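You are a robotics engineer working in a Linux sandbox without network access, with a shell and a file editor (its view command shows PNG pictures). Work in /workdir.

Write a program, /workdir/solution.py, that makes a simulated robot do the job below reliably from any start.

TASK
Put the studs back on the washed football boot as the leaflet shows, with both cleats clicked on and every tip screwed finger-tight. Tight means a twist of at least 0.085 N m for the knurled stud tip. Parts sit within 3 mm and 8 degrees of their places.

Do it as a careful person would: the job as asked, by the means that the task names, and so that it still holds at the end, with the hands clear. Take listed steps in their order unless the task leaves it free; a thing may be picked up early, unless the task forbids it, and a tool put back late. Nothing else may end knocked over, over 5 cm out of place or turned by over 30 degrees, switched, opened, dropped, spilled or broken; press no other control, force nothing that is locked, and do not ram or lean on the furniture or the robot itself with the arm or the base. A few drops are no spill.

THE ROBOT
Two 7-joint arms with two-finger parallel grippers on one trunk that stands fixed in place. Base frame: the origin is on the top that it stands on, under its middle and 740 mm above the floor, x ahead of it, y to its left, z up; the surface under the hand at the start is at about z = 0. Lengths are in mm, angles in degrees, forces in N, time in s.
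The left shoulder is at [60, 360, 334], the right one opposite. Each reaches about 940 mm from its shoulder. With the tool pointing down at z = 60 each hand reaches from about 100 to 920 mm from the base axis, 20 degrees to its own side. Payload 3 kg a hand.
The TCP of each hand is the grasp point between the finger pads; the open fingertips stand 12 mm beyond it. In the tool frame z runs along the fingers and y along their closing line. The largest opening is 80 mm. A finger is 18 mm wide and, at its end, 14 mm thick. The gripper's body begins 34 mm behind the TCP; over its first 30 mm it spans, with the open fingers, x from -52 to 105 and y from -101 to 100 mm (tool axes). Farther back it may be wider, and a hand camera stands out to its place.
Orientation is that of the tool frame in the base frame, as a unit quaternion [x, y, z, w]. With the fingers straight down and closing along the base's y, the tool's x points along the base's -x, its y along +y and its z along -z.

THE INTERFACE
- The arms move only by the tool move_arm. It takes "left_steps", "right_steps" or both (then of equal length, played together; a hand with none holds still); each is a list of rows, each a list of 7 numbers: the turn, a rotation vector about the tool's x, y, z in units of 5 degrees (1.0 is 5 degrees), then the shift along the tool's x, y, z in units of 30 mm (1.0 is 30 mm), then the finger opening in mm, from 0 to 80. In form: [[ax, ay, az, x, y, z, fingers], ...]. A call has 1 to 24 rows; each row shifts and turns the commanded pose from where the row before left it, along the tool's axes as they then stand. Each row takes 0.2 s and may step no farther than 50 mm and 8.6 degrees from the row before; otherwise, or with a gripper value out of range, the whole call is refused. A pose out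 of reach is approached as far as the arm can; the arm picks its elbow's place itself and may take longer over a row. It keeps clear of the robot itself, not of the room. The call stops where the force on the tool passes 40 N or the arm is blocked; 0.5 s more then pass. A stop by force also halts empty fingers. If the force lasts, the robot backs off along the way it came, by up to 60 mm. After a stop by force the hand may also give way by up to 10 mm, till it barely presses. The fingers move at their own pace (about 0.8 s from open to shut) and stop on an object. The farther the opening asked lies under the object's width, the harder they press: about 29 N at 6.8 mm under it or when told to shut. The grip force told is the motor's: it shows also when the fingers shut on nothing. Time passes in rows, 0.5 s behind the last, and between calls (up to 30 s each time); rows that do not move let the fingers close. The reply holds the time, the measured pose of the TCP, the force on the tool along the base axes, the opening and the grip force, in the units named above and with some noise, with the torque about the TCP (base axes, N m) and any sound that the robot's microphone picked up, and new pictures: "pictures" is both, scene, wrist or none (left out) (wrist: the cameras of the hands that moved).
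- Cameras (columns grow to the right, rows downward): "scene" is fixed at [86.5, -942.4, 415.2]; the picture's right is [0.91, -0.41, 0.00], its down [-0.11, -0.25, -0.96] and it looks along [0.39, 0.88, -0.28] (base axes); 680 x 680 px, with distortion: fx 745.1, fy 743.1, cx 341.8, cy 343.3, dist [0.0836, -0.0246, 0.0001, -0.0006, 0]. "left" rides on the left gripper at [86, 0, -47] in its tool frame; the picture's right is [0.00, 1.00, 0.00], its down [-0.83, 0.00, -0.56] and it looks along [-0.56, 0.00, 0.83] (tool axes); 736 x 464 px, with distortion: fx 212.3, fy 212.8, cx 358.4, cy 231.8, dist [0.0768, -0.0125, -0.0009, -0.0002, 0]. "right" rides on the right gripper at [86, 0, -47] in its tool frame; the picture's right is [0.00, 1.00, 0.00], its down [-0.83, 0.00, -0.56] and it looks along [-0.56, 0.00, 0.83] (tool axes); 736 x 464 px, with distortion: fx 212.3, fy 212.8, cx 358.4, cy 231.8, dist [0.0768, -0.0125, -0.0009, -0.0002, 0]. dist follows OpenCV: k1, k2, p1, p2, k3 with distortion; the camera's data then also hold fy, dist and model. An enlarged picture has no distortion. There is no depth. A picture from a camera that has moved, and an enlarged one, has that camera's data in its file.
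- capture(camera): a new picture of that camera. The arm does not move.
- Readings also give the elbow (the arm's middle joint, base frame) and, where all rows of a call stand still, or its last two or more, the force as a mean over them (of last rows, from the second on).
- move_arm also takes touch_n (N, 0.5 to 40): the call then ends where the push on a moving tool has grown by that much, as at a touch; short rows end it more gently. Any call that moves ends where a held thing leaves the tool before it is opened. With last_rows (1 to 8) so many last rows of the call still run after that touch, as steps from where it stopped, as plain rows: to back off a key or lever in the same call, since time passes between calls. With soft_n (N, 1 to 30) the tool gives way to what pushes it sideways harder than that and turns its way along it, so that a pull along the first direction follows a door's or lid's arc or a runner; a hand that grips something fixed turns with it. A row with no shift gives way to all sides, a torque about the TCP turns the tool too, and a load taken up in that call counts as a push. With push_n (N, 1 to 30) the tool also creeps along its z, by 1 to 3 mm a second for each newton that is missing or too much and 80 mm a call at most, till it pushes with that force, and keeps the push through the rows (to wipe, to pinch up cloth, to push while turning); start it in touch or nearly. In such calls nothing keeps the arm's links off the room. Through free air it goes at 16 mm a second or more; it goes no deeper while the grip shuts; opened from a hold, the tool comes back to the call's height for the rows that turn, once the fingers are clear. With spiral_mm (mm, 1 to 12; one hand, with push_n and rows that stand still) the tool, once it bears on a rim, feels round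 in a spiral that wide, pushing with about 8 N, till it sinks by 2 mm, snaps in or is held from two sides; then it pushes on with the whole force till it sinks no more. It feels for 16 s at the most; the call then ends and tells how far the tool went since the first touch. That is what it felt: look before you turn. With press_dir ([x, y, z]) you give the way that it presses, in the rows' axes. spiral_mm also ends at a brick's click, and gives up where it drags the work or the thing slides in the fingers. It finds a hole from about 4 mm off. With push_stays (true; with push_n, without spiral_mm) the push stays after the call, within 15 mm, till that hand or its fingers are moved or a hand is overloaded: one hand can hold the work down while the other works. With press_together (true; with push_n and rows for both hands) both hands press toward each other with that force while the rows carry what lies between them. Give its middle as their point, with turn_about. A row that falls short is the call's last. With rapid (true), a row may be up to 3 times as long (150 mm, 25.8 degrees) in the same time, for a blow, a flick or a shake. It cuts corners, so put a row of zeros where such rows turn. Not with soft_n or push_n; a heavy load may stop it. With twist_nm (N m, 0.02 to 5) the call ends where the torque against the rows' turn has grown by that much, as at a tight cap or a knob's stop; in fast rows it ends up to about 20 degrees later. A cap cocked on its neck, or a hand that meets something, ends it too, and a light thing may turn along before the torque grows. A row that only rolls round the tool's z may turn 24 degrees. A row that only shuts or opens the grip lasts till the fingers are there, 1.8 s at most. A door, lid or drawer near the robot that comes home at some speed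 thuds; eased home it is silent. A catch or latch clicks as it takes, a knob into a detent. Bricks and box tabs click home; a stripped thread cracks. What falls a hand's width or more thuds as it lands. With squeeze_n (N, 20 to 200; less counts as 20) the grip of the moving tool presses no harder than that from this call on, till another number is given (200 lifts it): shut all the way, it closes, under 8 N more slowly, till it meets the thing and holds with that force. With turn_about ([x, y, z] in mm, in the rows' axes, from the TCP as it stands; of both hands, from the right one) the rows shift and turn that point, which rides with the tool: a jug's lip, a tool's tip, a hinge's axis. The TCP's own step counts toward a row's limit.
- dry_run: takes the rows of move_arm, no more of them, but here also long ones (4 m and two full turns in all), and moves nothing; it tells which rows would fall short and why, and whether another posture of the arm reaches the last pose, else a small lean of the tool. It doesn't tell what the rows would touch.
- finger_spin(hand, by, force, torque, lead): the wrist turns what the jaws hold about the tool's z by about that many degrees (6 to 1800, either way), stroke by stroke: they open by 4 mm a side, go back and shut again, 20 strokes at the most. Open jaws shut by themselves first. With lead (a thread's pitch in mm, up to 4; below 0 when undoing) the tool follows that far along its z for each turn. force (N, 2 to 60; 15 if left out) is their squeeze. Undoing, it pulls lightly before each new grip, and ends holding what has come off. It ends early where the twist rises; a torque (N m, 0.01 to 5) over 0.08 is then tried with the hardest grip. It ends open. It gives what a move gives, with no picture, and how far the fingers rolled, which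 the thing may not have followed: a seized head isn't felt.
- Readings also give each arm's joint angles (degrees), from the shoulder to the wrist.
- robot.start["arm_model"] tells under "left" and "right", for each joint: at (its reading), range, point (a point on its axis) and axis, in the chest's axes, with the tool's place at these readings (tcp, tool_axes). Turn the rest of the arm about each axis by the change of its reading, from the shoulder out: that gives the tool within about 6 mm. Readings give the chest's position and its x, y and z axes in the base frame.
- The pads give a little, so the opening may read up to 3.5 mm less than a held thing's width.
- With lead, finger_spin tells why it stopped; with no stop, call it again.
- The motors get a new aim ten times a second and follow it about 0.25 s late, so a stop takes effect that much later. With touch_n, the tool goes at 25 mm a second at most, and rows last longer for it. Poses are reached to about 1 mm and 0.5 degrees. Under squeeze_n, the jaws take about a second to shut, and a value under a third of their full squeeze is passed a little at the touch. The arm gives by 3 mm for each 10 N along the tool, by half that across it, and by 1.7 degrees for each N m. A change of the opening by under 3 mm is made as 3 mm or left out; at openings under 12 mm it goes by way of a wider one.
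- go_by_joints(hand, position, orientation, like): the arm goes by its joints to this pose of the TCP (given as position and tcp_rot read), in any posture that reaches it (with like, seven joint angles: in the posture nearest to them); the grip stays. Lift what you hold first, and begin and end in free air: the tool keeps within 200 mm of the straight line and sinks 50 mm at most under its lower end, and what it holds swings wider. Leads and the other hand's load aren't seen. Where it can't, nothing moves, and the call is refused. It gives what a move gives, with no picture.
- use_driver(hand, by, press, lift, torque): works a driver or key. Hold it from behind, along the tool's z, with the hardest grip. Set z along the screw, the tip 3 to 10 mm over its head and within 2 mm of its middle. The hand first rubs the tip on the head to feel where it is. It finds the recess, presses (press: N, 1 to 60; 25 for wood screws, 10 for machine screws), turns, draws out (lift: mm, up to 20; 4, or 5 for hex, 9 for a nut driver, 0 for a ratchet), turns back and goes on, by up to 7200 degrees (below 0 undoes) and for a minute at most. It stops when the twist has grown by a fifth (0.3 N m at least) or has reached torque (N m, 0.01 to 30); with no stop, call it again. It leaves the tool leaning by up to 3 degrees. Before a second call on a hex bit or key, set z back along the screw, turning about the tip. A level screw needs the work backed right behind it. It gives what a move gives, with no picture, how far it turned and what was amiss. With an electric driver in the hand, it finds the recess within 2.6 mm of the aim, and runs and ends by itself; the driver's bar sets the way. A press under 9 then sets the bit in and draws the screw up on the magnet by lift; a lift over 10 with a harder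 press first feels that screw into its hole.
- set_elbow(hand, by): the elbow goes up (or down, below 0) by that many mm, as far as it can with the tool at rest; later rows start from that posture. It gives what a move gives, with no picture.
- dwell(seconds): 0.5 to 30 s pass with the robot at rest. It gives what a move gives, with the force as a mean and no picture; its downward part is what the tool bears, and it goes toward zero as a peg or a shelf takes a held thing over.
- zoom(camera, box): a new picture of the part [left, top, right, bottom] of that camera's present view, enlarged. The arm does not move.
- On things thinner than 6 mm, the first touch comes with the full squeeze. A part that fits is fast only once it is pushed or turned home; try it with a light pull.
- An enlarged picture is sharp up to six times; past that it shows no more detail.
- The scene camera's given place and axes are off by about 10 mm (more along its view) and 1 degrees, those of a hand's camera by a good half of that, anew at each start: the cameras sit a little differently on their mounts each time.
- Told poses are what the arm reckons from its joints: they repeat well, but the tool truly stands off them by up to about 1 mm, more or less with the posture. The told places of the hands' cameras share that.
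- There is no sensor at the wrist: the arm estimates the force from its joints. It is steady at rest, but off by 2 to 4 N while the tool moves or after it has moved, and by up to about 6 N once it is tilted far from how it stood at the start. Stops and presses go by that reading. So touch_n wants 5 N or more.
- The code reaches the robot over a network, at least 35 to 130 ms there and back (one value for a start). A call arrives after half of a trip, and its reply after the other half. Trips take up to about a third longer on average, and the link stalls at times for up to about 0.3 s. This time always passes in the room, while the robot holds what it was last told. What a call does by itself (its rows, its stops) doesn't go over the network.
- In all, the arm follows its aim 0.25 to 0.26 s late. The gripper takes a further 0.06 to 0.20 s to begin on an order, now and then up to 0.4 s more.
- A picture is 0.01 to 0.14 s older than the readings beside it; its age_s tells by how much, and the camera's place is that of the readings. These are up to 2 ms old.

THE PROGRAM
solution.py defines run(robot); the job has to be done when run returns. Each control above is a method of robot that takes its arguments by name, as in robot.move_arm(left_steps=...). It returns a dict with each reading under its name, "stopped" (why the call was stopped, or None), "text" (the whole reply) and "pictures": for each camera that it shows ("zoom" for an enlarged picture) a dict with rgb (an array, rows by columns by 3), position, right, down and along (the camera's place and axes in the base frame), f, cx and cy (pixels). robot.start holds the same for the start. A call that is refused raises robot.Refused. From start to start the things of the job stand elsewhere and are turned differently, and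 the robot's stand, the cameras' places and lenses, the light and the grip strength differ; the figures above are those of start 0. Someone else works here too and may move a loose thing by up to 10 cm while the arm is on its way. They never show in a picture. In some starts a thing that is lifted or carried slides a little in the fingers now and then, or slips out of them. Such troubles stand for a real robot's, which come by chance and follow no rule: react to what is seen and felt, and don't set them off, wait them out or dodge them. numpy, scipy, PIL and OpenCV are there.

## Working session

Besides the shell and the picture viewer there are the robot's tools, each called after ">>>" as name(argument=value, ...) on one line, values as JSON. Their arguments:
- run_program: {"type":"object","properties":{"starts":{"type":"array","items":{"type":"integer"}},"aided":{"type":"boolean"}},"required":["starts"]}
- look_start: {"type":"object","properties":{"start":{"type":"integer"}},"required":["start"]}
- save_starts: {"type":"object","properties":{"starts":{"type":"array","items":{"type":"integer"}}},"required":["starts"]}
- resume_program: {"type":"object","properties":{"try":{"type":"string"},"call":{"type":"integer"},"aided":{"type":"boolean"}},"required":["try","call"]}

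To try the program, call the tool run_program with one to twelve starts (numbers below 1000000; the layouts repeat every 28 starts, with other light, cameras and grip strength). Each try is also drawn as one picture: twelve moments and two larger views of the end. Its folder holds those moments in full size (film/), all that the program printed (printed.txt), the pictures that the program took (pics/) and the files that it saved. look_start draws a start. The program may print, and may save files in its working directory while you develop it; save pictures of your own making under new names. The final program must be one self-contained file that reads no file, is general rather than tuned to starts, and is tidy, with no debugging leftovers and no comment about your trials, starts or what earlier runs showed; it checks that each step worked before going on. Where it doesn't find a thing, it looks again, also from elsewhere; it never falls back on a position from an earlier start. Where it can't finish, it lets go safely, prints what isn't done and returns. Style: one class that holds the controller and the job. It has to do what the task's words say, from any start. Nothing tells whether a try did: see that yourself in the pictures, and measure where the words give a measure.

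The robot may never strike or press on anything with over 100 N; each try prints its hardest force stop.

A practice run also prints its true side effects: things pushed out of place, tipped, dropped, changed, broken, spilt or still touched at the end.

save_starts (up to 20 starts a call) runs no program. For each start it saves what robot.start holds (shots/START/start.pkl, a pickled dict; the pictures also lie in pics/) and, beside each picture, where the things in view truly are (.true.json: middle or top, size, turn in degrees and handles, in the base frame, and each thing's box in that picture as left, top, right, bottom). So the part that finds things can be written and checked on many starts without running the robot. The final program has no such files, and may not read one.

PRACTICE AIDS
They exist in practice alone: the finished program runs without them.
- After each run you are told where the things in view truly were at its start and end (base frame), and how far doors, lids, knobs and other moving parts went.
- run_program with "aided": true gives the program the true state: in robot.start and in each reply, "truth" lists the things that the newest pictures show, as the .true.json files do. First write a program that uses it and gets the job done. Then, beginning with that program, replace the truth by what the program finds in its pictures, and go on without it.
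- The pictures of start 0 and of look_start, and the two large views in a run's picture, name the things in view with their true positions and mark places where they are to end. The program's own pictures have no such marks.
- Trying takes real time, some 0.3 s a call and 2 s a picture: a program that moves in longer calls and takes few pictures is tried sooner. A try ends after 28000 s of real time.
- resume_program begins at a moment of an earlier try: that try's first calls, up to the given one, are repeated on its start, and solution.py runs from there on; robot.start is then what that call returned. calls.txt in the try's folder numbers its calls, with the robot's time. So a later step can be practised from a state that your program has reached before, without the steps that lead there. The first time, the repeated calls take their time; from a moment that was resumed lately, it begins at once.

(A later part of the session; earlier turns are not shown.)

```bash
cd /workdir && sed -n 800,1250p job.py
```

```text
    def outline(self, picture, part, jaws=None):
        """Points (from its middle) and tangents of the edges that a part shows; jaws may hide some of them."""
        profile, middle, axis = SHAPES[part["kind"]]["profile"], part["at"], part["axis"]
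        eye = self.viewpoint(picture)[0] - middle
        toward = self.unit(eye - (eye @ axis) * axis + 1e-6 * np.cross(axis, [0.6, 0.8, 0]))
        frame = np.array([toward, np.cross(axis, toward), axis])
        eye = frame @ eye
        points, tangents = [], []
        for radius, level in profile[profile[:, 0] > 0]:
            angles = np.linspace(0, 2 * np.pi, int(7 * radius), endpoint=False)
            points.append(np.c_[radius * np.cos(angles), radius * np.sin(angles), np.full(len(angles), level)])
            tangents.append(np.c_[-np.sin(angles), np.cos(angles), 0 * angles])
        for (r0, h0), (r1, h1) in zip(profile, profile[1:]):
            cosine = (r0 + (r1 - r0) * (eye[2] - h0) / (h1 - h0)) / max(eye[0], 1e-6) if h1 > h0 else 2
            for sine in np.sqrt(1 - cosine ** 2) * np.array([1, -1]) if abs(cosine) < 1 else ():
                ends = np.array([[r0 * cosine, r0 * sine, h0], [r1 * cosine, r1 * sine, h1]])
                points.append(np.linspace(*ends, int((h1 - h0) / 0.9) + 2)[1:-1])
                tangents.append(np.tile(self.unit(ends[1] - ends[0]), (len(points[-1]), 1)))
        points, tangents = np.vstack(points), np.vstack(tangents)
        sight = points[:, None] + self.unit(eye - points)[:, None] * np.arange(0.4, 20, 0.5)[:, None]
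        cells = np.clip(np.stack([sight[..., 2] + 10, np.hypot(sight[..., 0], sight[..., 1])]) * 20, 0, 399).astype(int)
        section = cv2.fillPoly(np.zeros((400, 400), np.uint8), [np.round((profile + [0, 10]) * 20).astype(np.int32)], 1)
        hidden = cv2.erode(section, np.ones((5, 5)))[cells[0], cells[1]].any(1)
        if jaws is not None:
            place, axes, opening = jaws
            x, y, z = np.moveaxis((sight @ frame + middle - place) @ axes, -1, 0)
            hidden |= ((abs(x) < 10) & (z < FINGERTIP + 0.7) & (abs(abs(y) - opening / 2 - 7) < 7.9)).any(1)
        return points[~hidden] @ frame, tangents[~hidden] @ frame

    def edges_in(self, picture, points, tangents):
        """Pixels and normals of edge points."""
        pixels, ahead = self.project(picture, np.array([points, points + 0.1 * tangents]))
        return pixels, self.unit(ahead - pixels)[:, ::-1] * [1, -1]

    def scale_at(self, picture, point):
        """Pixels to the millimetre at a point."""
        place, axes = self.viewpoint(picture)
        return picture["f"] / max((point - place) @ axes[:, 2], 1.0)

    def cut_out(self, picture, point, radius, scale):
        """The part of an enlarged picture around a point, at no more than so many pixels to the millimetre."""
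        factor = min(1.0, scale / self.scale_at(picture, point))
        rgb = cv2.resize(picture["rgb"], None, fx=factor, fy=factor, interpolation=cv2.INTER_AREA)
        half = int(1.3 * radius * factor * self.scale_at(picture, point)) + 1
        left, top = np.round(factor * self.project(picture, point)) - half
        rgb = cv2.warpAffine(rgb, np.array([[1, 0, -left], [0, 1, -top]]), (2 * half, 2 * half), borderMode=cv2.BORDER_REPLICATE)
        return {**picture, "rgb": rgb, "f": picture["f"] * factor,
                "cx": (picture["cx"] + 0.5) * factor - 0.5 - left, "cy": (picture["cy"] + 0.5) * factor - 0.5 - top}

    @staticmethod
    def slopes(rgb, blur):
        """Colour gradients across and down a picture, as shares of the brightness."""
        smooth = np.log(cv2.GaussianBlur(rgb.astype(np.float32), (0, 0), blur) + 20)
        return [cv2.Sobel(smooth, cv2.CV_32F, dx, 1 - dx) * blur / 8 for dx in (1, 0)]

    @staticmethod
    def edge_strength(across, down, normals):
        """From 0 to 1, how well gradients bear out edges with these normals."""
        with_normal = np.linalg.norm(across * normals[..., :1] + down * normals[..., 1:], axis=-1)
        with_edge = np.linalg.norm(across * normals[..., 1:] - down * normals[..., :1], axis=-1)
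        clear = np.maximum(with_normal - with_edge, 0)
        return clear / (clear + 0.04)

    def search(self, picture, guesses, reach, jaws=None, plane=np.eye(3)[:2]):
        """Each guess moved, within reach in a plane, to where its outline fits best; the best comes first."""
        shifts = self.level_grid([0, 0, 0], reach, 0.35).reshape(-1, 3)[:, :2]
        shifts = shifts[np.linalg.norm(shifts, axis=1) <= reach] @ plane
        picture = self.cut_out(picture, guesses[0]["at"], reach + 16, 3.5)
        across, down = self.slopes(picture["rgb"], 1.1)
        maps = [self.edge_strength(across, down, np.array([np.cos(a), np.sin(a)])) for a in np.arange(12) * np.pi / 12]
        border = 20
        maps = np.pad(np.array(maps, np.float32), [(0, 0), (border, border), (border, border)])
        moved = self.project(picture, guesses[0]["at"] + shifts) - self.project(picture, guesses[0]["at"])
        span = int(abs(moved).max()) + 2
        columns, rows = np.round(moved).astype(int).T + span
        found = []
        for guess in guesses:
            points, tangents = self.outline(picture, guess, jaws)
            pixels, normals = self.edges_in(picture, points + guess["at"], tangents)
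            total = np.zeros((2 * span + 1, 2 * span + 1), np.float32)
            bins = np.round(np.arctan2(normals[:, 1], normals[:, 0]) * 12 / np.pi).astype(int) % 12
            for (column, row), facing in zip(np.round(pixels).astype(int) + border - span, bins):
                window = maps[facing, max(row, 0):row + len(total), max(column, 0):column + len(total)]
                if window.shape == total.shape:
                    total += window
            score = total[rows, columns] / max(len(pixels), 20)
            found.append({**guess, "at": guess["at"] + shifts[score.argmax()], "fit": score.max()})
        return sorted(found, key=lambda part: -part["fit"])

    def refine(self, picture, part, play, hinge=None, jaws=None):
        """The part's pose fitted finely; play holds its likely shifts as rows, and it may turn about the hinge."""
        freedoms = 3 + (hinge is not None)
        values, sizes = np.zeros(freedoms), np.linalg.norm(play, axis=1)

        def posed(values):
            spin = Rotation.from_rotvec(np.zeros(3) if hinge is None else hinge * values[3] * 8, degrees=True)
            return part["at"] + values[:3] @ self.unit(play), spin.as_matrix()

        def fit(values):
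            middle, spin = posed(values)
            pixels, normals = self.edges_in(picture, middle + points @ spin.T, tangents @ spin.T)
            across, down = (cv2.remap(slope, pixels[None].astype(np.float32), None, cv2.INTER_LINEAR)[0] for slope in slopes)
            return self.edge_strength(across, down, normals).mean()

        for blur in (0.3, 0.15):
            middle, spin = posed(values)
            points, tangents = np.array(self.outline(picture, {**part, "at": middle, "axis": spin @ part["axis"]}, jaws)) @ spin
            if len(points) < 10:
                return {**part, "fit": 0.0}
            slopes = self.slopes(picture["rgb"], max(0.9, blur * self.scale_at(picture, middle)))
            simplex = np.vstack([values, values + 1.5 * blur * np.eye(freedoms)])
            values = minimize(lambda v: 0.01 * ((v[:3] / sizes) ** 2).sum() - fit(v), values, method="Nelder-Mead",
                              options={"initial_simplex": simplex, "xatol": 0.02, "fatol": 1e-3}).x
        middle, spin = posed(values)
        return {**part, "at": middle, "axis": spin @ part["axis"], "fit": fit(values)}

    # ------------------------------------------------------------------ the survey of the table

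    def table_grid(self, level, pitch):
        return self.level_grid([self.boot[0] / 2 + 210, self.boot[1], level], (self.boot[0] / 2 + 190, 590), pitch)

    @staticmethod
    def hues(rgb):
        """Masks of the blue, the orange and the colourless pixels, and how brown each pixel is."""
        red, green, blue = np.moveaxis(np.log(rgb + 6), -1, 0)
        return {"cleat": blue - red > 0.55, "orange": red - green > 0.5, "grey": abs(red - blue) < 0.25,
                "brown": np.clip(np.minimum(red - blue, 5 * (red - green)), 0, 0.6)}

    def tiles(self, spot):
        """Enlarged pictures of the table around a spot, by whichever hand can look down on it."""
        for hand in sorted(self.sole, key=lambda h: abs(np.linalg.norm((spot - self.shoulder[h])[:2]) - 480)):
            if self.look_down(hand, spot, (400, 440)):
                return [self.photograph(hand, [left, top, left + 250, top + 157]) for top in (24, 165) for left in (121, 355)]
        return []

    def find_boards(self, pictures):
        """Notes the poses of the boards that the pictures show in full. Glare makes wood pale, so several shades are tried."""
        grid = self.table_grid(0, 1.0)
        sights = [self.sight_map(picture, grid + 15 * UP) for picture in pictures]
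        for name, (length, width, height) in BOARDS.items():
            brown = sum(shown * np.minimum(*(self.hues(self.sample(picture, grid + level * UP))["brown"] for level in (0, height)))
                        for picture, shown in zip(pictures, sights))
            for shade in (0.14, 0.4, 0.2, 0.3):
                wood = cv2.morphologyEx((brown > shade * sum(sights)).astype(np.uint8), cv2.MORPH_OPEN, np.ones((5, 5)))
                for contour in cv2.findContours(wood, cv2.RETR_EXTERNAL, cv2.CHAIN_APPROX_NONE)[0]:
                    middle, size, turned = cv2.minAreaRect(contour)
                    if (abs(max(size) - length) < 10 and abs(min(size) - width) < 10
                            and cv2.contourArea(contour) > 0.7 * length * width):
                        self.boards[name] = np.r_[grid[0, 0, :2] + middle, turned + 90 * (size[0] < size[1])]

    def ground(self, point):
        """The level that a part at this place stands on: the sole, a pin's shoulder, a slab or the table."""
        if point[2] > 100:
            return DECK
        if (np.linalg.norm((self.pins() - point)[:, :2], axis=1) < 13).any():
            return PINS[0, 2]
        for pose, size in self.slabs():
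            if (abs(self.local(point, pose)[:2]) < np.divide(size[:2], 2)).all():
                return size[2]
        return 0.0

    def round_spots(self, picture, grid):
        """Places on a grid where the picture has edges all around, as a small part has, each with its roundness."""
        pitch = np.linalg.norm(grid[0, 1] - grid[0, 0])
        shown = self.sight_map(picture, grid)
        if not shown.any():
            return []
        left, top, width, height = cv2.boundingRect(shown.astype(np.uint8))
        grid, shown = (whole[max(top - 15, 0):top + height + 15, max(left - 15, 0):left + width + 15] for whole in (grid, shown))
        across, down = self.slopes(self.sample(picture, grid), 1.5)
        sides = []
        for normal in np.exp(2j * np.pi * np.arange(12) / 12):
            spoke = np.zeros((27, 27), np.uint8)
            for step in np.arange(4.5, 10, 0.4) * normal / pitch:
                spoke[13 + round(step.imag), 13 + round(step.real)] = 1
            strength = self.edge_strength(across, down, np.array([normal.real, normal.imag]))
            sides.append(cv2.dilate(strength, spoke, borderValue=0))
        roundness = cv2.GaussianBlur(np.sort(sides, axis=0)[1:7].mean(0), (0, 0), 2)
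        peaks = shown & (roundness > 0.47) & (roundness == cv2.dilate(roundness, np.ones((21, 21))))
        return zip(grid[peaks], roundness[peaks])

    def stances(self, kind, spot, step):
        """The ways in which a part can rest at a spot, the upright one first."""
        axes = [self.turn(2, heading) @ self.turn(1, tilt) @ UP for tilt in SHAPES[kind]["tilts"]
                for heading in (range(0, 360, step) if tilt % 180 else [0])]
        return [self.resting(kind, spot, axis) for axis in axes]

    def resting(self, kind, spot, axis):
        """A part with this axis that rests on the ground at a spot."""
        part = {"kind": kind, "at": np.r_[spot[:2], 0.0], "axis": axis}
        return {**part, "at": part["at"] + (self.ground(spot) - self.underside(part)) * UP}

    @staticmethod
    def underside(part):
        """The height of a part's lowest point."""
        radius, level = SHAPES[part["kind"]]["profile"].T
        upright = part["axis"][2]
        return part["at"][2] + (level * upright - radius * np.sqrt(max(1 - upright ** 2, 0))).min()

    @staticmethod
    def tilt_of(part):
        return int(round(np.degrees(np.arccos(np.clip(part["axis"][2], -1, 1)))))

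    def kinds_at(self, picture, spot):
        """The kinds of part that the colours around a spot allow."""
        shares = {name: mask.mean() for name, mask in self.hues(self.sample(picture, self.level_grid(spot, 8, 0.6))).items()}
        grey = ["white"] if self.ground(spot) == PINS[0, 2] else ["tip", "white"]
        return [kind for kind in ("cleat", "orange") if shares[kind] > 0.15] or grey * int(shares["grey"] > 0.2)

    def parts_in(self, picture, grid):
        """The parts that a picture from high above shows on a grid. It can't tell how they rest, so they count as upright."""
        eye = self.viewpoint(picture)[0]
        fittings = self.placed(np.vstack([BOLTS, SEATS + 3 * UP]), self.boot)
        found = []
        for spot, roundness in self.round_spots(picture, grid):
            if cdist([spot], fittings).min() < 13 or spot[2] > SOLE and self.boot_distance(spot[None] - 20 * UP)[0] > -3:
                continue
            spot = spot + (eye - spot) * (self.ground(spot) + 7 - spot[2]) / (eye[2] - spot[2])
            guesses = [part for kind in self.kinds_at(picture, spot) for part in self.stances(kind, spot, 45)]
            if guesses:
                best = max(self.search(picture, guesses, 10), key=lambda part: part["fit"] - self.tilt_of(part) % 180 / 900
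                           * (part["kind"] != "tip"))
                if best["fit"] > 0.4:
                    found.append({**self.resting(best["kind"], best["at"], UP), "merit": best["fit"] + roundness})
        return found

    def survey(self, spots):
        """Looks down at the table and the sole around the spots and brings the lists of boards and parts up to date."""
        pictures = [picture for spot in spots for picture in self.tiles(np.r_[spot[:2], 0])]
        self.find_boards(pictures)
        grids = self.table_grid(12, 0.8), self.placed(self.level_grid([0, 0, DECK + 7], (60, 140), 0.8), self.boot)
        around = 15 * np.array([[1, 1, 0], [1, -1, 0], [-1, 1, 0], [-1, -1, 0]])
        found = [part for part in self.loose if not any(self.in_sight(p, part["at"] + around).all() for p in pictures)]
        found += [part for picture in pictures for grid in grids for part in self.parts_in(picture, grid)]
        found.sort(key=lambda part: -part["merit"])
        self.loose = []
        for part in found:
            others = self.loose + self.blanks * int(part["merit"] < 1.35)
            if all(np.linalg.norm((part["at"] - other["at"]) * [1, 1, 0.25]) > 15 for other in others):
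                self.loose.append(part)

    def take_stock(self):
        """Surveys the table, from more places if a board does not show."""
        for lookouts in LOOKOUTS:
            if len(self.boards) < len(BOARDS):
                self.survey(self.boot[:2] + lookouts)

    def examine(self, hand, part):
        """Looks closely at a listed part and lists it anew. Tells what it is and how it rests, or None if it is gone."""
        picture = self.zoom(hand, part["at"], 24)
        self.loose = [known for known in self.loose if known is not part]
        guesses = [guess for kind in self.kinds_at(picture, part["at"]) for guess in self.stances(kind, part["at"], 12)]
        if not guesses:
            return None
        ranked = self.search(picture, guesses, 12)
        likeliest = {(guess["kind"], self.tilt_of(guess)): guess for guess in ranked[::-1]}
        picture = self.cut_out(picture, part["at"], 24, 8)
        best = max((self.refine(picture, guess, np.diag([3, 3, 0.1]), UP if self.tilt_of(guess) % 180 else None)
                    for guess in ranked[1:6] + list(likeliest.values())), key=lambda fitted: fitted["fit"])
        if best["fit"] < 0.36:
            return None
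        self.loose.append({**self.resting(best["kind"], best["at"], best["axis"]), "merit": 2.0})
        return self.loose[-1]

    # ------------------------------------------------------------------ ways in and out

    def leeway(self, places, axes, opening, spare):
        """The hand's least distances, at each place, to the tall things and to the table and the low things."""
        points = self.hand_points(opening) @ axes.T + places[:, None]
        tall = np.minimum(self.room_distance(points), self.base_room(points)).min(1)
        low = np.minimum(self.seat_distance(points), 30.0)
        near = (points[..., 2] < 50) | (low < 30)
        low[near] = np.minimum(low[near], self.low_distance(points[near], spare))
        return tall, np.minimum(low.min(1), points[:, :len(self.shell), 2].min(1) - 2)

    @staticmethod
    def crampedness(tall, low):
        return 10 * np.exp(-tall.min() / 4) + 4 * np.exp(-low.min() / 2.5)

    def way_out(self, place, axes, veer=0):
        """Places that lead a little up from a pose, and then back along the tool or veering off that line."""
        return np.vstack([place, place + 8 * UP + np.outer(range(0, 170, 14), self.unit(veer - axes[:, 2]))])

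    def way_in(self, place, axes, opening, spare, veer=0):
        """The way between free air and a pose near the table, with its cost, or None.

        The shapes of the tall things are drawn with some spare, which the way may use up.
        """
        places = self.way_out(place, axes, veer)
        for count in (1, len(places)):
            tall, low = self.leeway(places[:count], axes, opening, spare)
            if tall[:5].min() < -4 or low[:5].min() < 0:
                return None
        free = np.logical_and.accumulate((tall >= min(*tall[:5], 6)) & (low >= min(*low[:5], 3)))
        return {"places": places[free], "axes": axes, "opening": opening, "veer": veer,
                "room": np.minimum(tall, low + 8)[free], "cost": self.crampedness(tall[free], low[free])}

    def reach(self, hand, way):
        """The plan for an arm to come in along a way from the roomiest place on it that it can follow, or None."""
        posture = self.best_posture(hand, way["places"][0], way["axes"], clearance=8)
        if posture is None:
            return None
        chain = self.follow(hand, posture[0], [(place, way["axes"]) for place in way["places"][1:]])
        gaps = self.arm_clearance(hand, chain, self.parked(self.other(hand), way["places"][0]))
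        room = np.minimum(np.minimum(way["room"][:len(chain)], gaps), 28)[np.logical_and.accumulate(gaps > 8)]
        if room[4:].max(initial=0) < 9:
            return None
        door = 4 + (room - 0.5 * np.arange(len(room)))[4:].argmax()
        alike = sum(plan["hand"] == hand and np.linalg.norm(plan["places"][0] - way["places"][0]) < 30
                    and self.angle_between(plan["axes"], way["axes"]) < 30 for plan in self.failed)
        return {**way, "hand": hand, "places": way["places"][:door + 1], "inmost": chain[0], "door": chain[door],
                "cost": way["cost"] + posture[1] + (28 - room[door]) / 20 + 2 * alike}

    def best_plan(self, hand, ways):
        """The cheapest plan along any of the ways, or None."""
        best = None
        for way in sorted(filter(None, ways), key=lambda way: way["cost"]):
            if best and best["cost"] < way["cost"] + 0.3:
                break
            best = min(filter(None, (best, self.reach(hand, way))), key=lambda plan: plan["cost"], default=None)
        return best

    def enter(self, plan):
        """Brings the tool in along a plan, till it is a short way from the end."""
        hand, self.underway = plan["hand"], plan
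        self.park(self.other(hand), plan["places"][0])
        self.travel(hand, plan["door"])
        self.inside[hand] = plan
        self.glide(hand, plan["places"][4], plan["axes"])

    def leave(self, hand):
        """Takes the tool back out into free air."""
        plan = self.inside[hand]
        if plan:
            self.ease(hand)
            place = self.pose(hand)[0]
            if place[2] < plan["places"][1][2]:
                self.glide(hand, place + 9 * UP)
            self.glide(hand, plan["places"][-1])
            self.inside[hand] = None

    def ease(self, hand):
        """Backs off upward till the tool no longer presses."""
        for _ in range(3):
            push = self.state[f"{hand}_ft_force"][2]
            if push > 5:
                self.glide(hand, self.pose(hand)[0] + 0.33 * push * UP)

    def settle(self, hand, place, axes=None):
        """Moves the tool to a pose in free air, and trims what the joints' friction leaves."""
        for _ in range(4):
            self.glide(hand, place, axes)
            if np.linalg.norm((self.pose(hand)[0] - place)[:2]) < 0.35:
                break

    def descend(self, hand, place, heights):
        """Lowers the tool toward a place till it touches, in steps that each trim what the joints' friction has left."""
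        for height in heights:
            self.glide(hand, place + height * UP, step=2, touch_n=9)
            if self.state["stopped"]:
                break

    def feel_down(self, hand, level):
        """Lowers the tool gently to a level or till it touches."""
        self.glide(hand, np.r_[self.pose(hand)[0][:2], level], step=1, touch_n=6)

    # ------------------------------------------------------------------ gripping and regripping

    def in_tool(self, part, place, axes):
        return {**part, "at": (part["at"] - place) @ axes, "axis": part["axis"] @ axes}

    def between_pads(self, part, place, axes):
        """A part in the tool frame, once the pads have centred it and turned it square."""
        held = self.in_tool(part, place, axes)
        return {**held, "at": held["at"] * [1, 0, 1], "axis": self.unit(held["axis"] * [1, 0, 1])}

    def in_room(self, held, place, axes):
        return {**held, "at": place + axes @ held["at"], "axis": axes @ held["axis"]}

    @staticmethod
    def lean_of(held):
        """The tilt of the tool at which a held part stands upright."""
        return np.degrees(np.arctan2(held["axis"][0], -held["axis"][2]))

    @staticmethod
    def pad_depth(axes, opening):
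        """How far the open fingers' lowest corner lies under the TCP."""
        corners = np.array([[-9, 0, 10], [-7, 0, FINGERTIP], [7, 0, FINGERTIP], [9, 0, 10]])
        return -(corners @ axes[2]).min() + abs(axes[2, 1]) * (opening / 2 + 14)

    def grip_pose(self, part, grip):
        """The tool's pose and opening for a grip on a part's round body, and how far along the pads the body lies.

        A grip is (yaw, tilt, bank, aside, depth); the last two put the body in the pads' grooves or beside them.
        """
        shape, axes, (aside, depth) = SHAPES[part["kind"]], self.attitude(*grip[:3]), grip[3:]
        opening = shape["width"] + 8
        place = part["at"] + shape["grip"] * part["axis"] - aside * axes[:, 0]
        level = self.underside(part) + (1.2 if depth else shape["fingertips"]) + self.pad_depth(axes, opening)
        depth = max((place[2] - level) / axes[2, 2], depth)
        return place - depth * axes[:, 2], axes, opening, depth

    def grip_way(self, part, grip, veer=0):
        """The way in for a grip, if the hand has room and its camera sees the part on the way, else None."""
        place, axes, opening, depth = self.grip_pose(part, grip)
        way = self.way_in(place, axes, opening, part["at"], veer) if depth < 11.3 else None
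        if way is None:
            return None
        sight = np.linspace(part["at"] + 2 * UP, self.lens_at("left", way["places"][4], axes)["position"], 40)[1:]
        if min(self.room_distance(sight).min(), self.low_distance(sight, part["at"]).min()) < 1:
            return None
        return {**way, "part": part, "grip": np.array(grip, float), "held": self.between_pads(part, place, axes)}

    def polished(self, part, grip, rounds, dice):
        """A grip that is changed in small random steps to be less cramped, with its cost."""
        low, high = np.array([[grip[0] - 15, -38, -20, -6, 8], [grip[0] + 15, 64, 20, 6, 10.5]])
        best = np.inf, grip
        for step in range(rounds):
            grip = np.clip(best[1] + dice.normal(0, [6, 4, 4, 1.5, 0.7]) * dice.uniform() * bool(step), low, high)
            place, axes, opening, depth = self.grip_pose(part, grip)
            tall, beside = self.leeway(self.way_out(place, axes)[[0, 1, 3]], axes, opening, part["at"])
            cost = self.crampedness(tall, beside) * np.exp(max(depth - 11, 0) + max(0.3 - beside.min(), 0) + abs(grip[2]) / 25)
            best = min(best, (cost, grip), key=lambda option: option[0])
        return best

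    def grips(self, part, tilts, only_roomy=False):
        """Plans to grip a part: the roomy ones, by how nearly upright they hold it, and then the cramped ones."""
        if self.tilt_of(part) % 180:
            heading = np.degrees(np.arctan2(*part["axis"][1::-1]))
            groups = [[(yaw, tilt, 0, np.clip(-tilt / 6, -2, 2), 9)] for yaw in (heading, heading + 180) for tilt in tilts]
        else:
            groups = [[(yaw, tilt, 0, aside, 9) for yaw in range(0, 360, 8) for aside in (-5.5, 5.5)] for tilt in tilts]
            groups = [[(yaw, 0, 0, 0, 0) for yaw in range(0, 360, 8)]] * (self.tilt_of(part) == 0) + groups
        groups.sort(key=lambda group: abs(self.lean_of({"axis": part["axis"] @ self.attitude(*group[0][:2])})))
        cramped = []
        for group in groups:
            ways = [self.grip_way(part, grip) for grip in group]
            plans = sorted(filter(None, (self.best_plan(hand, ways) for hand in self.sole)), key=lambda plan: plan["cost"])
            yield from (plan for plan in plans if plan["cost"] < ROOMY)
            cramped += [plan for plan in plans if plan["cost"] >= ROOMY]
        if not only_roomy:
            dice, seeds = np.random.default_rng(0), {}
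            for _, grip in sorted((self.polished(part, grip, 1, dice) for group in groups for grip in group), key=lambda o: o[0]):
                seeds.setdefault((grip[0] // 24, grip[1] // 16), grip)
            for seed in list(seeds.values())[:16]:
                grip = self.polished(part, seed, 150, dice)[1]
                ways = [self.grip_way(part, grip, veer) for veer in VEERS]
                cramped += filter(None, (self.best_plan(hand, ways) for hand in self.sole))
            yield from sorted(cramped, key=lambda plan: plan["cost"])
```

```bash
cd /workdir && sed -n 1250,1663p job.py; cat dbg.py
```

```text
    def straight_grip(self, part, hands):
        """The best plan to grip an upright part from straight above with room to spare, or None."""
        ways = [self.grip_way(part, (yaw, 0, 0, 0, 0)) for yaw in range(0, 360, 12)] * (self.tilt_of(part) == 0)
        ways = [way for way in ways if way and way["cost"] < ROOMY]
        plan = min(filter(None, (self.best_plan(hand, ways) for hand in hands)), key=lambda plan: plan["cost"], default=None)
        return plan if plan and plan["cost"] < ROOMY + 1 else None

    def free_spots(self, spare):
        """Places with room to set a part down: on the table, the roomiest first, and then on the block."""
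        spots = self.level_grid([400, self.boot[1], 5], (240, 480), 40).reshape(-1, 3)
        room = np.minimum.reduce([self.room_distance(spots + 90 * UP) - 25, self.room_distance(spots),
                                  1.5 * self.low_distance(spots, spare), self.base_room(spots) - 50])
        stretch = np.max([np.linalg.norm((spots - self.shoulder[hand])[:, :2], axis=1) for hand in HANDS], axis=0)
        order = np.argsort(stretch / 5 - np.minimum(room, 110))
        spots = list(spots[order][room[order] > 50][::2][:24])
        if "block" in self.boards:
            rim = np.array([[x, y, 45] for x in (-64, -25, 25, 64) for y in (-38, 0, 38) if abs(x) == 64 or y])
            spots += [spot for spot in self.placed(rim, self.boards["block"])
                      if all(np.linalg.norm((spot - part["at"])[:2]) > 30 for part in self.loose)]
        return spots

    def releases(self, hand, held, tilts, spare, every=False):
        """Plans to set a held part down with the tool at these tilts: the best one for each spot, or every one."""
        for tilt, spot in itertools.product(tilts, self.free_spots(spare)):
            ways = []
            for yaw in range(0, 360, 20):
                axes = self.attitude(yaw, tilt)
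                part = self.resting(held["kind"], spot, axes @ held["axis"])
                place = part["at"] - axes @ held["at"]
                place[2] = max(place[2], self.ground(spot) + self.pad_depth(axes, 0) + 0.6)
                way = self.way_in(place, axes, SHAPES[held["kind"]]["width"] + 8, spare)
                rests = min(SHAPES[held["kind"]]["tilts"], key=lambda tilt: abs(tilt - self.tilt_of(part)))
                axis = self.turn(2, np.degrees(np.arctan2(*part["axis"][1::-1]))) @ self.turn(1, rests) @ UP
                ways.append(way and {**way, "part": {**self.resting(held["kind"], spot, axis), "merit": 2.0}})
                if place[2] + (self.shell @ axes[2]).min() < 2.5:
                    break
            plans = (self.best_plan(hand, group) for group in (np.c_[ways] if every else [ways]))
            yield from (plan for plan in plans if plan and plan["cost"] < 6)

    def plan_standing(self, hand, held, hands, spare):
        """A plan to stand a held part up where one of the hands can grip it from straight above, or None."""
        lean = self.lean_of(held)
        key = hand, held["kind"], round(lean), round(held["at"][0]), tuple(hands)
        if key not in self.memo and -52 < lean < 62:
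            slacks = (0, 3, 6) if held["kind"] == "tip" else (0, 9, 18)
            plans = self.releases(hand, held, [lean - np.sign(lean) * slack for slack in slacks[:1 + 2 * (abs(lean) > 28)]], spare)
            self.memo[key] = next((plan for plan in plans if self.straight_grip(plan["part"], hands)), None)
        return self.memo.get(key)

    def plan_lying(self, hand, held, spare):
        """A plan to lay a held part down where a slanted grip can stand it up next, or None."""
        lean = self.lean_of(held)
        tilt = np.clip(lean - np.copysign(90, lean), -28, 44)
        for plan in itertools.islice(self.releases(hand, held, [tilt], spare, every=True), 80):
            if self.tilt_of(plan["part"]) > 90 or any(
                    self.plan_standing(grip["hand"], grip["held"], HANDS, spare)
                    for grip in self.grips(plan["part"], (47, 44, -30), only_roomy=True)):
                return plan
        return None

    def plan_fetch(self, parts, hands):
        """The plan for a straight grip on one of the parts, else for a grip that leads to one, else None."""
        self.memo = {}
        for part in parts:
            plan = self.straight_grip(part, hands)
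            if plan:
                return plan
        for part, standing in itertools.product(parts, (True, False)):
            for plan in self.grips(part, TILTS):
                if (self.plan_standing(plan["hand"], plan["held"], HANDS if self.tilt_of(part) else hands, part["at"])
                        if standing else self.plan_lying(plan["hand"], plan["held"], part["at"])):
                    return plan
                if standing and self.tilt_of(part) > 150:
                    break
        return None

    def choose(self, kind, hands):
        """The plan for the next grip on a part of this kind. It looks further afield if none is listed.

        Parts that lie on the sole or in a cramped place come first, since every stud takes more of the room.
        """
        for lookouts in [[], *LOOKOUTS]:
            if len(lookouts):
                self.survey(self.boot[:2] + lookouts)
            parts = [part for part in self.loose if part["kind"] == kind]
            urgent = [part for part in parts if part["merit"] > 1.2
                      and (part["at"][2] > SOLE or not any(self.grips(part, TILTS, only_roomy=True)))]
            plan = self.plan_fetch(urgent, hands) or self.plan_fetch(parts, hands)
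            if plan:
                return plan
        raise Trouble(f"no {NAMES[kind]} is to be found within reach")

    def pick(self, plan):
        """Grips a part after a close look. Tells the plan as it went, or None if the look showed something else."""
        hand, listed = plan["hand"], plan["part"]
        self.fingers(hand, plan["opening"])
        self.enter(plan)
        part = self.examine(hand, listed)
        if part and part["kind"] == listed["kind"] and part["axis"] @ listed["axis"] > 0.96:
            swing = np.angle(complex(*part["axis"][:2]) * complex(*listed["axis"][:2]).conjugate(), deg=True)
            turns = [swing] if self.tilt_of(part) % 180 else (0, -2, 2, -4, 4)
            plan = self.best_plan(hand, [self.grip_way(part, plan["grip"] + [turn, 0, 0, 0, 0], plan["veer"]) for turn in turns])
        else:
            plan = None
        if plan is None:
            self.leave(hand)
            if part is None:
                self.blanks.append(listed)
                self.survey([listed["at"]])
            return None
        self.inside[hand] = plan
        self.glide(hand, plan["places"][1], plan["axes"])
        self.descend(hand, plan["places"][0], (7, 5, 3.2, 1.6, 0))
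        if (abs(self.pose(hand)[0] - plan["places"][0]) > [2.5, 2.5, 1.5]).any():
            raise Trouble(f"the fingers met something beside the {NAMES[part['kind']]}")
        if abs(self.fingers(hand, 0) - SHAPES[part["kind"]]["width"] - 0.3) > 1.8:
            self.fingers(hand, plan["opening"])
            raise Trouble(f"the fingers missed the {NAMES[part['kind']]}")
        self.loose = [known for known in self.loose if known is not part]
        self.held[hand] = self.between_pads(part, *self.pose(hand))
        self.leave(hand)
        return plan

    def check_grip(self, hand):
        """Looks at the part in the fingers and notes how it sits there."""
        place, axes = self.pose(hand)
        part = self.in_room(self.held[hand], place, axes)
        jaws = place, axes, self.state[f"{hand}_width"]
        picture = self.cut_out(self.zoom(hand, part["at"], 14), part["at"], 18, 9)
        guesses = [{**part, "axis": Rotation.from_rotvec(swing * axes[:, 1], degrees=True).apply(part["axis"])}
                   for swing in (0, -10, 10, -20, 20, -35, 35)]
        guesses = self.search(picture, guesses, 6, jaws, axes[:, :2].T * [[1], [0.15]])
        part = max((self.refine(picture, guess, (axes * [3, 0.6, 0.3]).T, axes[:, 1], jaws) for guess in guesses[:3]),
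                   key=lambda fitted: fitted["fit"])
        self.held[hand] = self.in_tool(part, place, axes)
        return self.held[hand]

    def put_aside(self, hand, hands):
        """Sets the held part down where it can be gripped better."""
        held = self.check_grip(hand)
        self.memo = {}
        plan = (self.plan_standing(hand, held, hands, None) or self.plan_standing(hand, held, HANDS, None)
                or self.plan_lying(hand, held, None) or next(self.releases(hand, held, [0], None), None))
        if plan is None:
            raise Trouble(f"there is no room to set the {NAMES[held['kind']]} down")
        self.enter(plan)
        self.glide(hand, plan["places"][1], plan["axes"])
        self.feel_down(hand, plan["places"][0][2] - 1.5)
        self.held[hand] = None
        self.fingers(hand, plan["opening"])
        self.loose.insert(0, plan["part"])
        self.leave(hand)

    def fetch(self, kind, hands):
        """Gets a part of this kind upright into one of the hands, and tells which."""
        for _ in range(12):
            plan = self.pick(self.choose(kind, hands))
            if plan and not plan["grip"][1:].any() and plan["hand"] in hands:
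                return plan["hand"]
            if plan:
                self.put_aside(plan["hand"], hands)
        raise Trouble(f"no {NAMES[kind]} could be gripped upright")

    # ------------------------------------------------------------------ the work on the sole

    def plan_seat(self, hand, kind, seat):
        """The plan to come straight down on a seat with room to roll the wrist, for a tip by a long stroke, or None."""
        places = self.on_sole(hand, seat) + np.outer([12, 20, 30, 42, 58, 72], UP)
        inward = self.unit(self.placed(np.array([0, -20, 0]), self.boot) - places[0] * [1, 1, 0])
        rolls = np.arange(-10, 241, 10) if kind == "tip" else np.arange(-30, 31, 15)
        low, high = self.limits[hand][6]
        idle = self.parked(self.other(hand), places[0])
        plans = []
        for yaw in range(0, 360, 15):
            plan = self.reach(hand, {"places": places, "axes": self.attitude(yaw), "room": places[:, 2] - 190, "cost": 0})
            if plan is None:
                continue
            rolled = plan["inmost"] + np.outer(rolls, np.eye(7)[6] * MIRROR[hand])
            _, _, tcp, axes = self.links(hand, rolled)
            free = ((self.arm_clearance(hand, rolled, idle) > 5) & (self.hand_clearance(tcp + 25 * UP, axes[6], 24) > 1)
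                    & (rolled[:, 6] > low + 15) & (rolled[:, 6] < high - 15))
            stroke = np.r_[-99, rolls][np.argmin(np.r_[free, False])]
            if stroke >= (60 if kind == "tip" else 30):
                awkward = (240 - stroke) / 40 if kind == "tip" else -0.5 * inward @ plan["axes"][:, 0]
                plans.append({**plan, "stroke": stroke - 10, "cost": plan["cost"] + awkward})
        return min(plans, key=lambda plan: plan["cost"], default=None)

    def sight_seat(self, hand, seat):
        """Finds the boot anew by the open bushes nearest to a seat, and tells where the seat is."""
        bushes = sorted((bush for bush in BUSHES if self.done.get(tuple(bush)) != "tip"),
                        key=lambda bush: np.linalg.norm(bush - seat))
        bushes = np.array(bushes[:1 if (bushes[0] == seat).all() else 4])
        picture = self.zoom(hand, self.on_sole(hand, bushes), 20)
        rings = [(bush, *self.bush_ring(picture, self.on_sole(hand, bush), 9, tuple(bush) in self.done)) for bush in bushes]
        pairs = np.array([(self.on_sole(hand, bush), ring) for bush, ring, quality in rings if quality > 0.5])
        if len(pairs) < (len(bushes) + 1) // 2:
            self.adrift = True
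            raise Trouble("the bushes are not where they were")
        expected, seen = (pairs @ [1, 1j, 0]).T
        spin = np.exp(1j * np.angle(np.vdot(expected - expected.mean(), seen) + 1))
        for sole in [self.boot, *self.sole.values()]:
            middle = (complex(*sole[:2]) - expected.mean()) * spin + seen.mean()
            sole[:3] = middle.real, middle.imag, sole[2] + np.angle(spin, deg=True)
        if tuple(seat) in self.done and tuple(seat) not in self.doubted and self.bare(picture, self.on_sole(hand, seat)):
            self.doubted.add(tuple(seat))
            raise Trouble(f"the {NAMES[self.done.pop(tuple(seat))]} has come off its bush")
        return self.on_sole(hand, seat)

    def bare(self, picture, bush):
        """Whether the green sole shows on both sides of a bush, where a collar would be."""
        away = np.degrees(np.arctan2(*(bush - self.viewpoint(picture)[0])[1::-1]))
        flanks = np.array([self.turn(2, away + np.r_[-120:-59:5, 60:121:5]) @ [radius, 0, TOPS["white"]]
                           for radius in (6.7, 7.3, 7.9)])
        return (self.greenness(self.sample(picture, bush + flanks)) > 0.08).mean() > 0.45

    def sunk(self, hand, seat):
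        """How far the held part's foot is under the top of its seat."""
        foot = self.underside(self.in_room(self.held[hand], *self.pose(hand))) - self.sole[hand][3]
        return seat[2] + RIM * (self.held[hand]["kind"] != "cleat") - foot

    def offer(self, hand, seat):
        """Lowers the held part onto its seat till it touches.

        Unless the part has slid, the look before the grip tells best where it sits across the pads.
        """
        plan, gripped = self.inside[hand], self.held[hand]
        kind, seen = gripped["kind"], self.check_grip(hand)
        sight = seen["at"] - self.lens[hand]["position"]
        slide = seen["at"] - gripped["at"] - sight * (seen["at"] - gripped["at"])[2] / sight[2]
        if (seen["fit"] < 0.35 or abs(slide[0]) > 2.2 or abs(self.lean_of(seen)) > 7
                or abs(self.state[f"{hand}_width"] - SHAPES[kind]["width"]) > 0.9):
            raise Trouble(f"the {NAMES[kind]} has shifted in the fingers")
        self.held[hand] = {**gripped, "at": gripped["at"] + slide * [0.25, 1, 0]}
        place = self.sight_seat(hand, seat) - plan["axes"] @ self.held[hand]["at"]
        place[2] = self.pose(hand)[0][2] + self.sunk(hand, seat)
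        self.glide(hand, place + 18 * UP, plan["axes"])
        self.descend(hand, place, (13, 9, 5.5, 3))
        for _ in range(3):
            if self.sunk(hand, seat) < -1.2:
                self.feel_down(hand, place[2] - 10)

    def press(self, hand, force, rolls=(0,) * 6):
        """Pushes along the tool with a steady force while it rolls by these steps."""
        rows = [[0, 0, roll / 5, 0, 0, 0, self.opening[hand]] for roll in rolls]
        self.call("move_arm", **{f"{hand}_steps": rows}, push_n=force)

    def wriggle(self, hand, seat, depth):
        """Twists the held part to and fro under a light push till it has slid so deep onto its seat."""
        for _ in range(4):
            if self.sunk(hand, seat) < depth:
                self.press(hand, 8, WRIGGLE)
        if self.sunk(hand, seat) < depth:
            raise Trouble(f"the {NAMES[self.held[hand]['kind']]} does not go onto its seat")

    def let_go(self, hand):
        """Opens the fingers around a part on the sole."""
        self.ease(hand)
        held, self.held[hand] = self.held[hand], None
        self.fingers(hand, SHAPES[held["kind"]]["width"] + 7)

    def click_on(self, hand, seat):
        """Puts the held cleat on its peg and presses, harder each time, till it snaps."""
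        self.snapped = False
        self.offer(hand, seat)
        self.wriggle(hand, seat, 1.8)
        for force in (10, 14, 18, 22, 26, 30, 30):
            if not self.snapped:
                self.press(hand, force)
        if not self.snapped:
            raise Trouble("the cleat does not snap on")
        self.let_go(hand)

    def slip_on(self, hand, seat):
        """Slips the held collar over its bush."""
        self.offer(hand, seat)
        self.wriggle(hand, seat, 2.8)
        self.let_go(hand)

    def roll(self, hand, angle, lead=0.0):
        """Rolls the tool about its own axis while it follows a thread of this pitch."""
        count = int(abs(angle) / 23) + 1
        row = [0, 0, angle / count / 5, 0, 0, lead * angle / count / 360 / 30, self.opening[hand]]
        if self.call("move_arm", **{f"{hand}_steps": [row] * count})["stopped"]:
            raise Trouble(f"the {hand} wrist was stopped in its turn")

    def screw_in(self, hand, seat):
        """Starts the held tip in its bush, runs it most of the way down in long strokes, and tightens it."""
        plan = self.inside[hand]
        self.offer(hand, seat)
        if self.sunk(hand, seat) < -2.2:
            raise Trouble("the tip does not reach its bush")
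        self.held[hand] = None
        self.glide(hand, self.pose(hand)[0] - UP)
        strokes = int(np.ceil(900 / plan["stroke"]))
        for stroke in range(1, strokes + 1):
            self.roll(hand, 900 / strokes, PITCH)
            level = self.on_sole(hand, seat)[2] + RIM + 19.3 - PITCH * 2.5 * stroke / strokes
            place = np.r_[self.pose(hand)[0][:2], level]
            self.fingers(hand, 19)
            self.roll(hand, -900 / strokes)
            self.settle(hand, place, plan["axes"])
            if stroke < strokes and abs(self.fingers(hand, 0) - SHAPES["tip"]["width"]) > 2:
                raise Trouble("the tip does not stand in its bush")
        self.tighten(hand)

    def tighten(self, hand):
        """Turns the tip between the fingers on till the wrist feels the twist."""
        self.opening[hand] = 21.0
        for twist in TWISTS[:1] * 4 + TWISTS[1:]:
            reply = self.call("finger_spin", hand=hand, by=400, force=60, torque=twist, lead=PITCH)
            if "rose to the torque" in (reply["stopped"] or ""):
                return
        raise Trouble("the tip does not get tight")

    def excess(self, hand, kind, seat):
        """Feels with shut fingertips how far the top of what is on a seat stands above where it should."""
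        level = self.on_sole(hand, seat)[2] + TOPS[kind] + FINGERTIP
        self.glide(hand, np.r_[self.pose(hand)[0][:2], level + 9])
        self.fingers(hand, 0)
        self.feel_down(hand, level - 4)
        return self.pose(hand)[0][2] - level

    def make_good(self, hand, kind, seat):
        """Tells, by feel, whether an earlier attempt has left its part on the seat; if so, it drives the part home."""
        self.fingers(hand, 0)
        self.enter(self.plan_seat(hand, kind, seat))
        excess = self.excess(hand, kind, seat)
        if excess < -1.8:
            self.leave(hand)
            self.survey([self.on_sole(hand, seat)])
            return False
        if kind != "tip":
            self.press(hand, *((22,) if kind == "cleat" else (8, WRIGGLE)))
            return True
        self.glide(hand, self.pose(hand)[0] + 3 * UP)
        self.fingers(hand, 21)
        self.descend(hand, self.on_sole(hand, seat) + (RIM + 16.3 + excess) * UP, (8, 5, 2.5, 0))
        self.tighten(hand)
        return True

    def next_step(self):
        """Puts the next part on its seat and checks that it is home."""
        kind, seat = self.pending()[0]
        plans = {hand: self.plan_seat(hand, kind, seat) for hand in self.sole}
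        hands = sorted(filter(plans.get, plans), key=lambda hand: plans[hand]["cost"])
        if not hands:
            raise Trouble(f"no hand reaches the seat of the {NAMES[kind]}")
        hand = hands[0]
        if (kind, *seat) not in self.begun or not self.make_good(hand, kind, seat):
            hand = self.fetch(kind, hands)
            self.begun.add((kind, *seat))
            self.enter(self.plan_seat(hand, kind, seat))
            {"cleat": self.click_on, "tip": self.screw_in}.get(kind, self.slip_on)(hand, seat)
        if abs(self.excess(hand, kind, seat)) > 1.3:
            raise Trouble(f"the {NAMES[kind]} is not home")
        self.done[tuple(seat)], self.underway = kind, None
        self.leave(hand)

    def pending(self):
        """The leaflet's steps that are still to be done."""
        return [(kind, seat) for kind, seat in STEPS if self.done.get(tuple(seat)) not in (kind, "tip")]

    def recover(self):
        """Gets both hands out and empty after a step that did not work, and looks for what has moved or fallen."""
        self.failed += filter(None, [self.underway])
        self.underway = None
        for hand in HANDS:
            if not self.held[hand] and not self.opening[hand] and self.state[f"{hand}_width"] > 6:
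                self.fingers(hand, 21)
            self.leave(hand)
        if self.adrift:
            self.find_boot_again()
        for hand in filter(self.held.get, HANDS):
            self.put_aside(hand, HANDS)
        while self.lost:
            self.survey([self.lost.pop()])

    def persist(self, step, *arguments):
        """Does a step, and tries again from free air when it does not work."""
        for tries_left in range(5, -1, -1):
            try:
                self.recover()
                return step(*arguments)
            except (Trouble, self.robot.Refused) as trouble:
                if not tries_left:
                    raise Trouble(trouble) from None
                print(f"Trying again: {trouble}")

    def withdraw(self):
        """Takes both arms clear of the work."""
        for hand in HANDS:
            self.park(hand, np.array([700, 0, 0]))

    def run(self):
        """Does the whole job and tells what is left undone."""
        try:
            for hand in HANDS:
                self.persist(self.get_bearings, hand)
            self.persist(self.take_stock)
            while self.pending():
                self.persist(self.next_step)
        except Trouble as trouble:
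            print(f"Giving up: {trouble}")
        try:
            self.persist(self.withdraw)
        except Trouble as trouble:
            print(f"The arms stay where they are: {trouble}")
        undone = ", ".join(NAMES[kind] for kind, _ in self.pending())
        print(f"Not fitted: {undone}" if undone else "All studs are on the boot.")


def run(robot):
    BootJob(robot).run()

# ---- development only ----
import pickle, time, traceback, functools
np.set_printoptions(suppress=True, precision=1, linewidth=200)
def short(v):
        if 'door' in v: return f"<{v['hand'][0]} {np.round(v.get('grip', [])).astype(int)} c{v['cost']:.1f} {short(v['part']) if 'part' in v else ''}>"
        if 'kind' in v: return f"({v['kind']} {v['at']} {np.round(v['axis'], 2).tolist() if abs(v['axis'][2]) < .9995 else ''} {v.get('fit', v.get('merit', 0)):.2f})"
        if 'clock' in v: return str(v['stopped'])
        return str({k: short(x) for k, x in v.items()})
    if isinstance(v, (float, np.floating)): return f'{v:.1f}'
    if isinstance(v, (list, tuple)): return ' '.join(map(short, v))
    return str(v)
LOG = open('log.txt', 'w', buffering=1)
class Dev(BootJob):
    depth = 0
    def log(self, *a): print(f"{self.state['clock']:.0f}", ' ' * self.depth, *a, file=LOG)
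    def call(self, control, **kw):
        j7 = self.joints(kw['hand'])[6] if 'hand' in kw else 0
        r = super().call(control, **kw); self.ncall = getattr(self, 'ncall', 0) + 1
        heard = [l for l in r['text'].split('\n') if l.startswith('heard')]
        if heard or r['stopped'] and 'as much as was asked' not in r['stopped'] or control == 'finger_spin' or 'spiral_mm' in kw:
            self.log('!', control, heard, str(r['stopped'])[:110], *([r.get('fingers rolled'), r.get('strokes'), j7, r[kw['hand'] + '_joint angles'][6]] if control == 'finger_spin' else []))
        return r
    def photograph(self, hand, box=None):
        p = super().photograph(hand, box); self.last = p; return p
    def true_near(self, hand, at):
        if 'truth' not in self.robot.start: return ''
        T = [t for t in self.robot.capture(camera=hand)['truth'] if t['size'][0] < 30]
        if not T: return 'T none'
        t = min(T, key=lambda t: np.linalg.norm(np.array(t['centre']) - at))
        return f"T {t['name'][:5]}{np.array(t['centre']) - at}/{t['tilt']}"
    def tiles(self, spot):
        r = super().tiles(spot)
        if r and 'truth' in self.robot.start:
            self.T = getattr(self, 'T', {})
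            for t in self.robot.start['truth'] + self.robot.capture(camera=r[0]['hand'])['truth']: self.T[t['name'], tuple(t['centre'])] = t
        return r
    def choose(self, kind, hands):
        if not self.done and not hasattr(self, 'first'):
            self.first = 1; pickle.dump({**self.snapshot(), 'truth': list(getattr(self, 'T', {}).values())}, open('s00.pkl', 'wb'))
        return super().choose(kind, hands)
    def keep(self, name, **kw):
        self.nkeep = getattr(self, 'nkeep', 0) + 1
        pickle.dump({**self.last, 'rgb': self.last['rgb'].astype('f2'), **kw}, open(f'k{self.nkeep:03d}_{name}.pkl', 'wb'))
    def snapshot(self):
        return {k: getattr(self, k) for k in ('opening', 'mount', 'lens', 'tint', 'sole', 'boot', 'leaflet', 'boards', 'loose', 'done', 'held', 'inside', 'blanks', 'lost', 'failed', 'begun', 'doubted')}
def traced(name, extra=None):
    def method(self, *a, **kw):
        self.depth += 1; t0 = time.process_time()
        try: r = getattr(BootJob, name)(self, *a, **kw)
        except Exception as e:
            self.depth -= 1; self.log(name, 'RAISED', repr(e)[:150], hs(self, a, 0) if a and isinstance(a[0], str) and a[0] in HANDS else ''); raise
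        self.depth -= 1; dt = time.process_time() - t0
        self.log(name, short([x for x in a if not isinstance(x, dict)])[:60].replace('\n', ''), '->', short(r), extra(self, a, r) if extra else '', f'cpu{dt:.0f}' if dt > 5 else '')
        return r
    setattr(Dev, name, method)
def hs(j, a, r):
    h = a[0]; return f"p{np.array(j.state[h + '_position'])} F{np.array(j.state[h + '_ft_force'])} w{j.state[h + '_width']} g{j.state[h + '_grasp_force']}"
def kept(name):
    def f(j, a, r):
        j.keep(name, result=r, args=a, mount=j.mount, pose=j.pose(a[0]), width=j.state[a[0] + '_width'], boards=j.boards, sole=j.sole); return f"k{j.nkeep} w{j.state[a[0] + '_width']} " + (
            j.true_near(a[0], (r or a[1])['at']) if name == 'examine' else j.true_near(a[0], j.in_room(r, *j.pose(a[0]))['at']) if name == 'check_grip' else '')
    return f
traced('get_bearings', lambda j, a, r: f"mount{np.round(j.mount[a[0]], 2).tolist()} sole{j.sole[a[0]]} leaf{j.leaflet}")
traced('survey', lambda j, a, r: f"{short(j.boards)} " + ' '.join(f"{p['kind'][0]}{p['at'][:2].round().astype(int)}{p['merit']:.1f}" for p in j.loose))
for n in ('excess', 'make_good', 'find_boot_again', 'bare'): traced(n)
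def plan_fetch(self, parts, hands):
    t0 = time.process_time(); r = BootJob.plan_fetch(self, parts, hands); dt = time.process_time() - t0
    if parts: self.log('plan_fetch', len(parts), short(r), f'cpu{dt:.0f}' if dt > 5 else '')
    return r
Dev.plan_fetch = plan_fetch
def descend(self, hand, place, heights):
    BootJob.descend(self, hand, place, heights); self.log('  descend', (self.pose(hand)[0] - place) @ self.pose(hand)[1], 'STOP' if self.state['stopped'] else '')
Dev.descend = descend
traced('put_aside', lambda j, a, r: short(j.underway) + j.true_near(a[0], j.underway['part']['at']))
for n in ('examine', 'check_grip', 'sight_seat'): traced(n, kept(n))
for n in ('offer', 'wriggle', 'click_on', 'screw_in'): traced(n, lambda j, a, r: hs(j, a, r) + (f' sunk{j.sunk(*a[:2]):.1f} held{j.held[a[0]]["at"]}' if j.held[a[0]] else ''))
def quiet(name):
    def method(self, *a, **kw):
        try: return getattr(BootJob, name)(self, *a, **kw)
        except Exception as e:
            h = a[0]['hand'] if isinstance(a[0], dict) else a[0]
            self.log(name, 'RAISED', repr(e)[:150], hs(self, [h], 0), self.joints(h)); raise
    setattr(Dev, name, method)
for n in ('pick', 'travel', 'leave'): quiet(n)
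def snap(j, a, r):
    pickle.dump(j.snapshot(), open(f"s{sum(1 + (k == 'tip') for k in j.done.values()):02d}.pkl", 'wb')); return f"DONE boot{j.boot}"
traced('next_step', snap)
def resumed(robot, run, start, snap):
    class Fake: pass
    f = Fake(); f.start = pickle.load(open(f'/workdir/shots/{start}/start.pkl', 'rb')) if start < 28 else pickle.load(open(f'/workdir/runs/{run}_start{start}/start.pkl', 'rb'))
    j = Dev(f); j.robot = robot; j.state = robot.start
    for k, v in pickle.load(open(f'/workdir/runs/{run}_start{start}/s{snap:02d}.pkl', 'rb')).items():
        if k != 'truth': setattr(j, k, v)
    j.first = 1
    return j
def run(robot):
    pickle.dump(robot.start, open('start.pkl', 'wb'))
    j = Dev(robot)
    try: j.run()
    except Exception: traceback.print_exc(limit=-3)
    print('clock', j.state['clock'], 'done', sum(1 + (k == 'tip') for k in j.done.values()))
```

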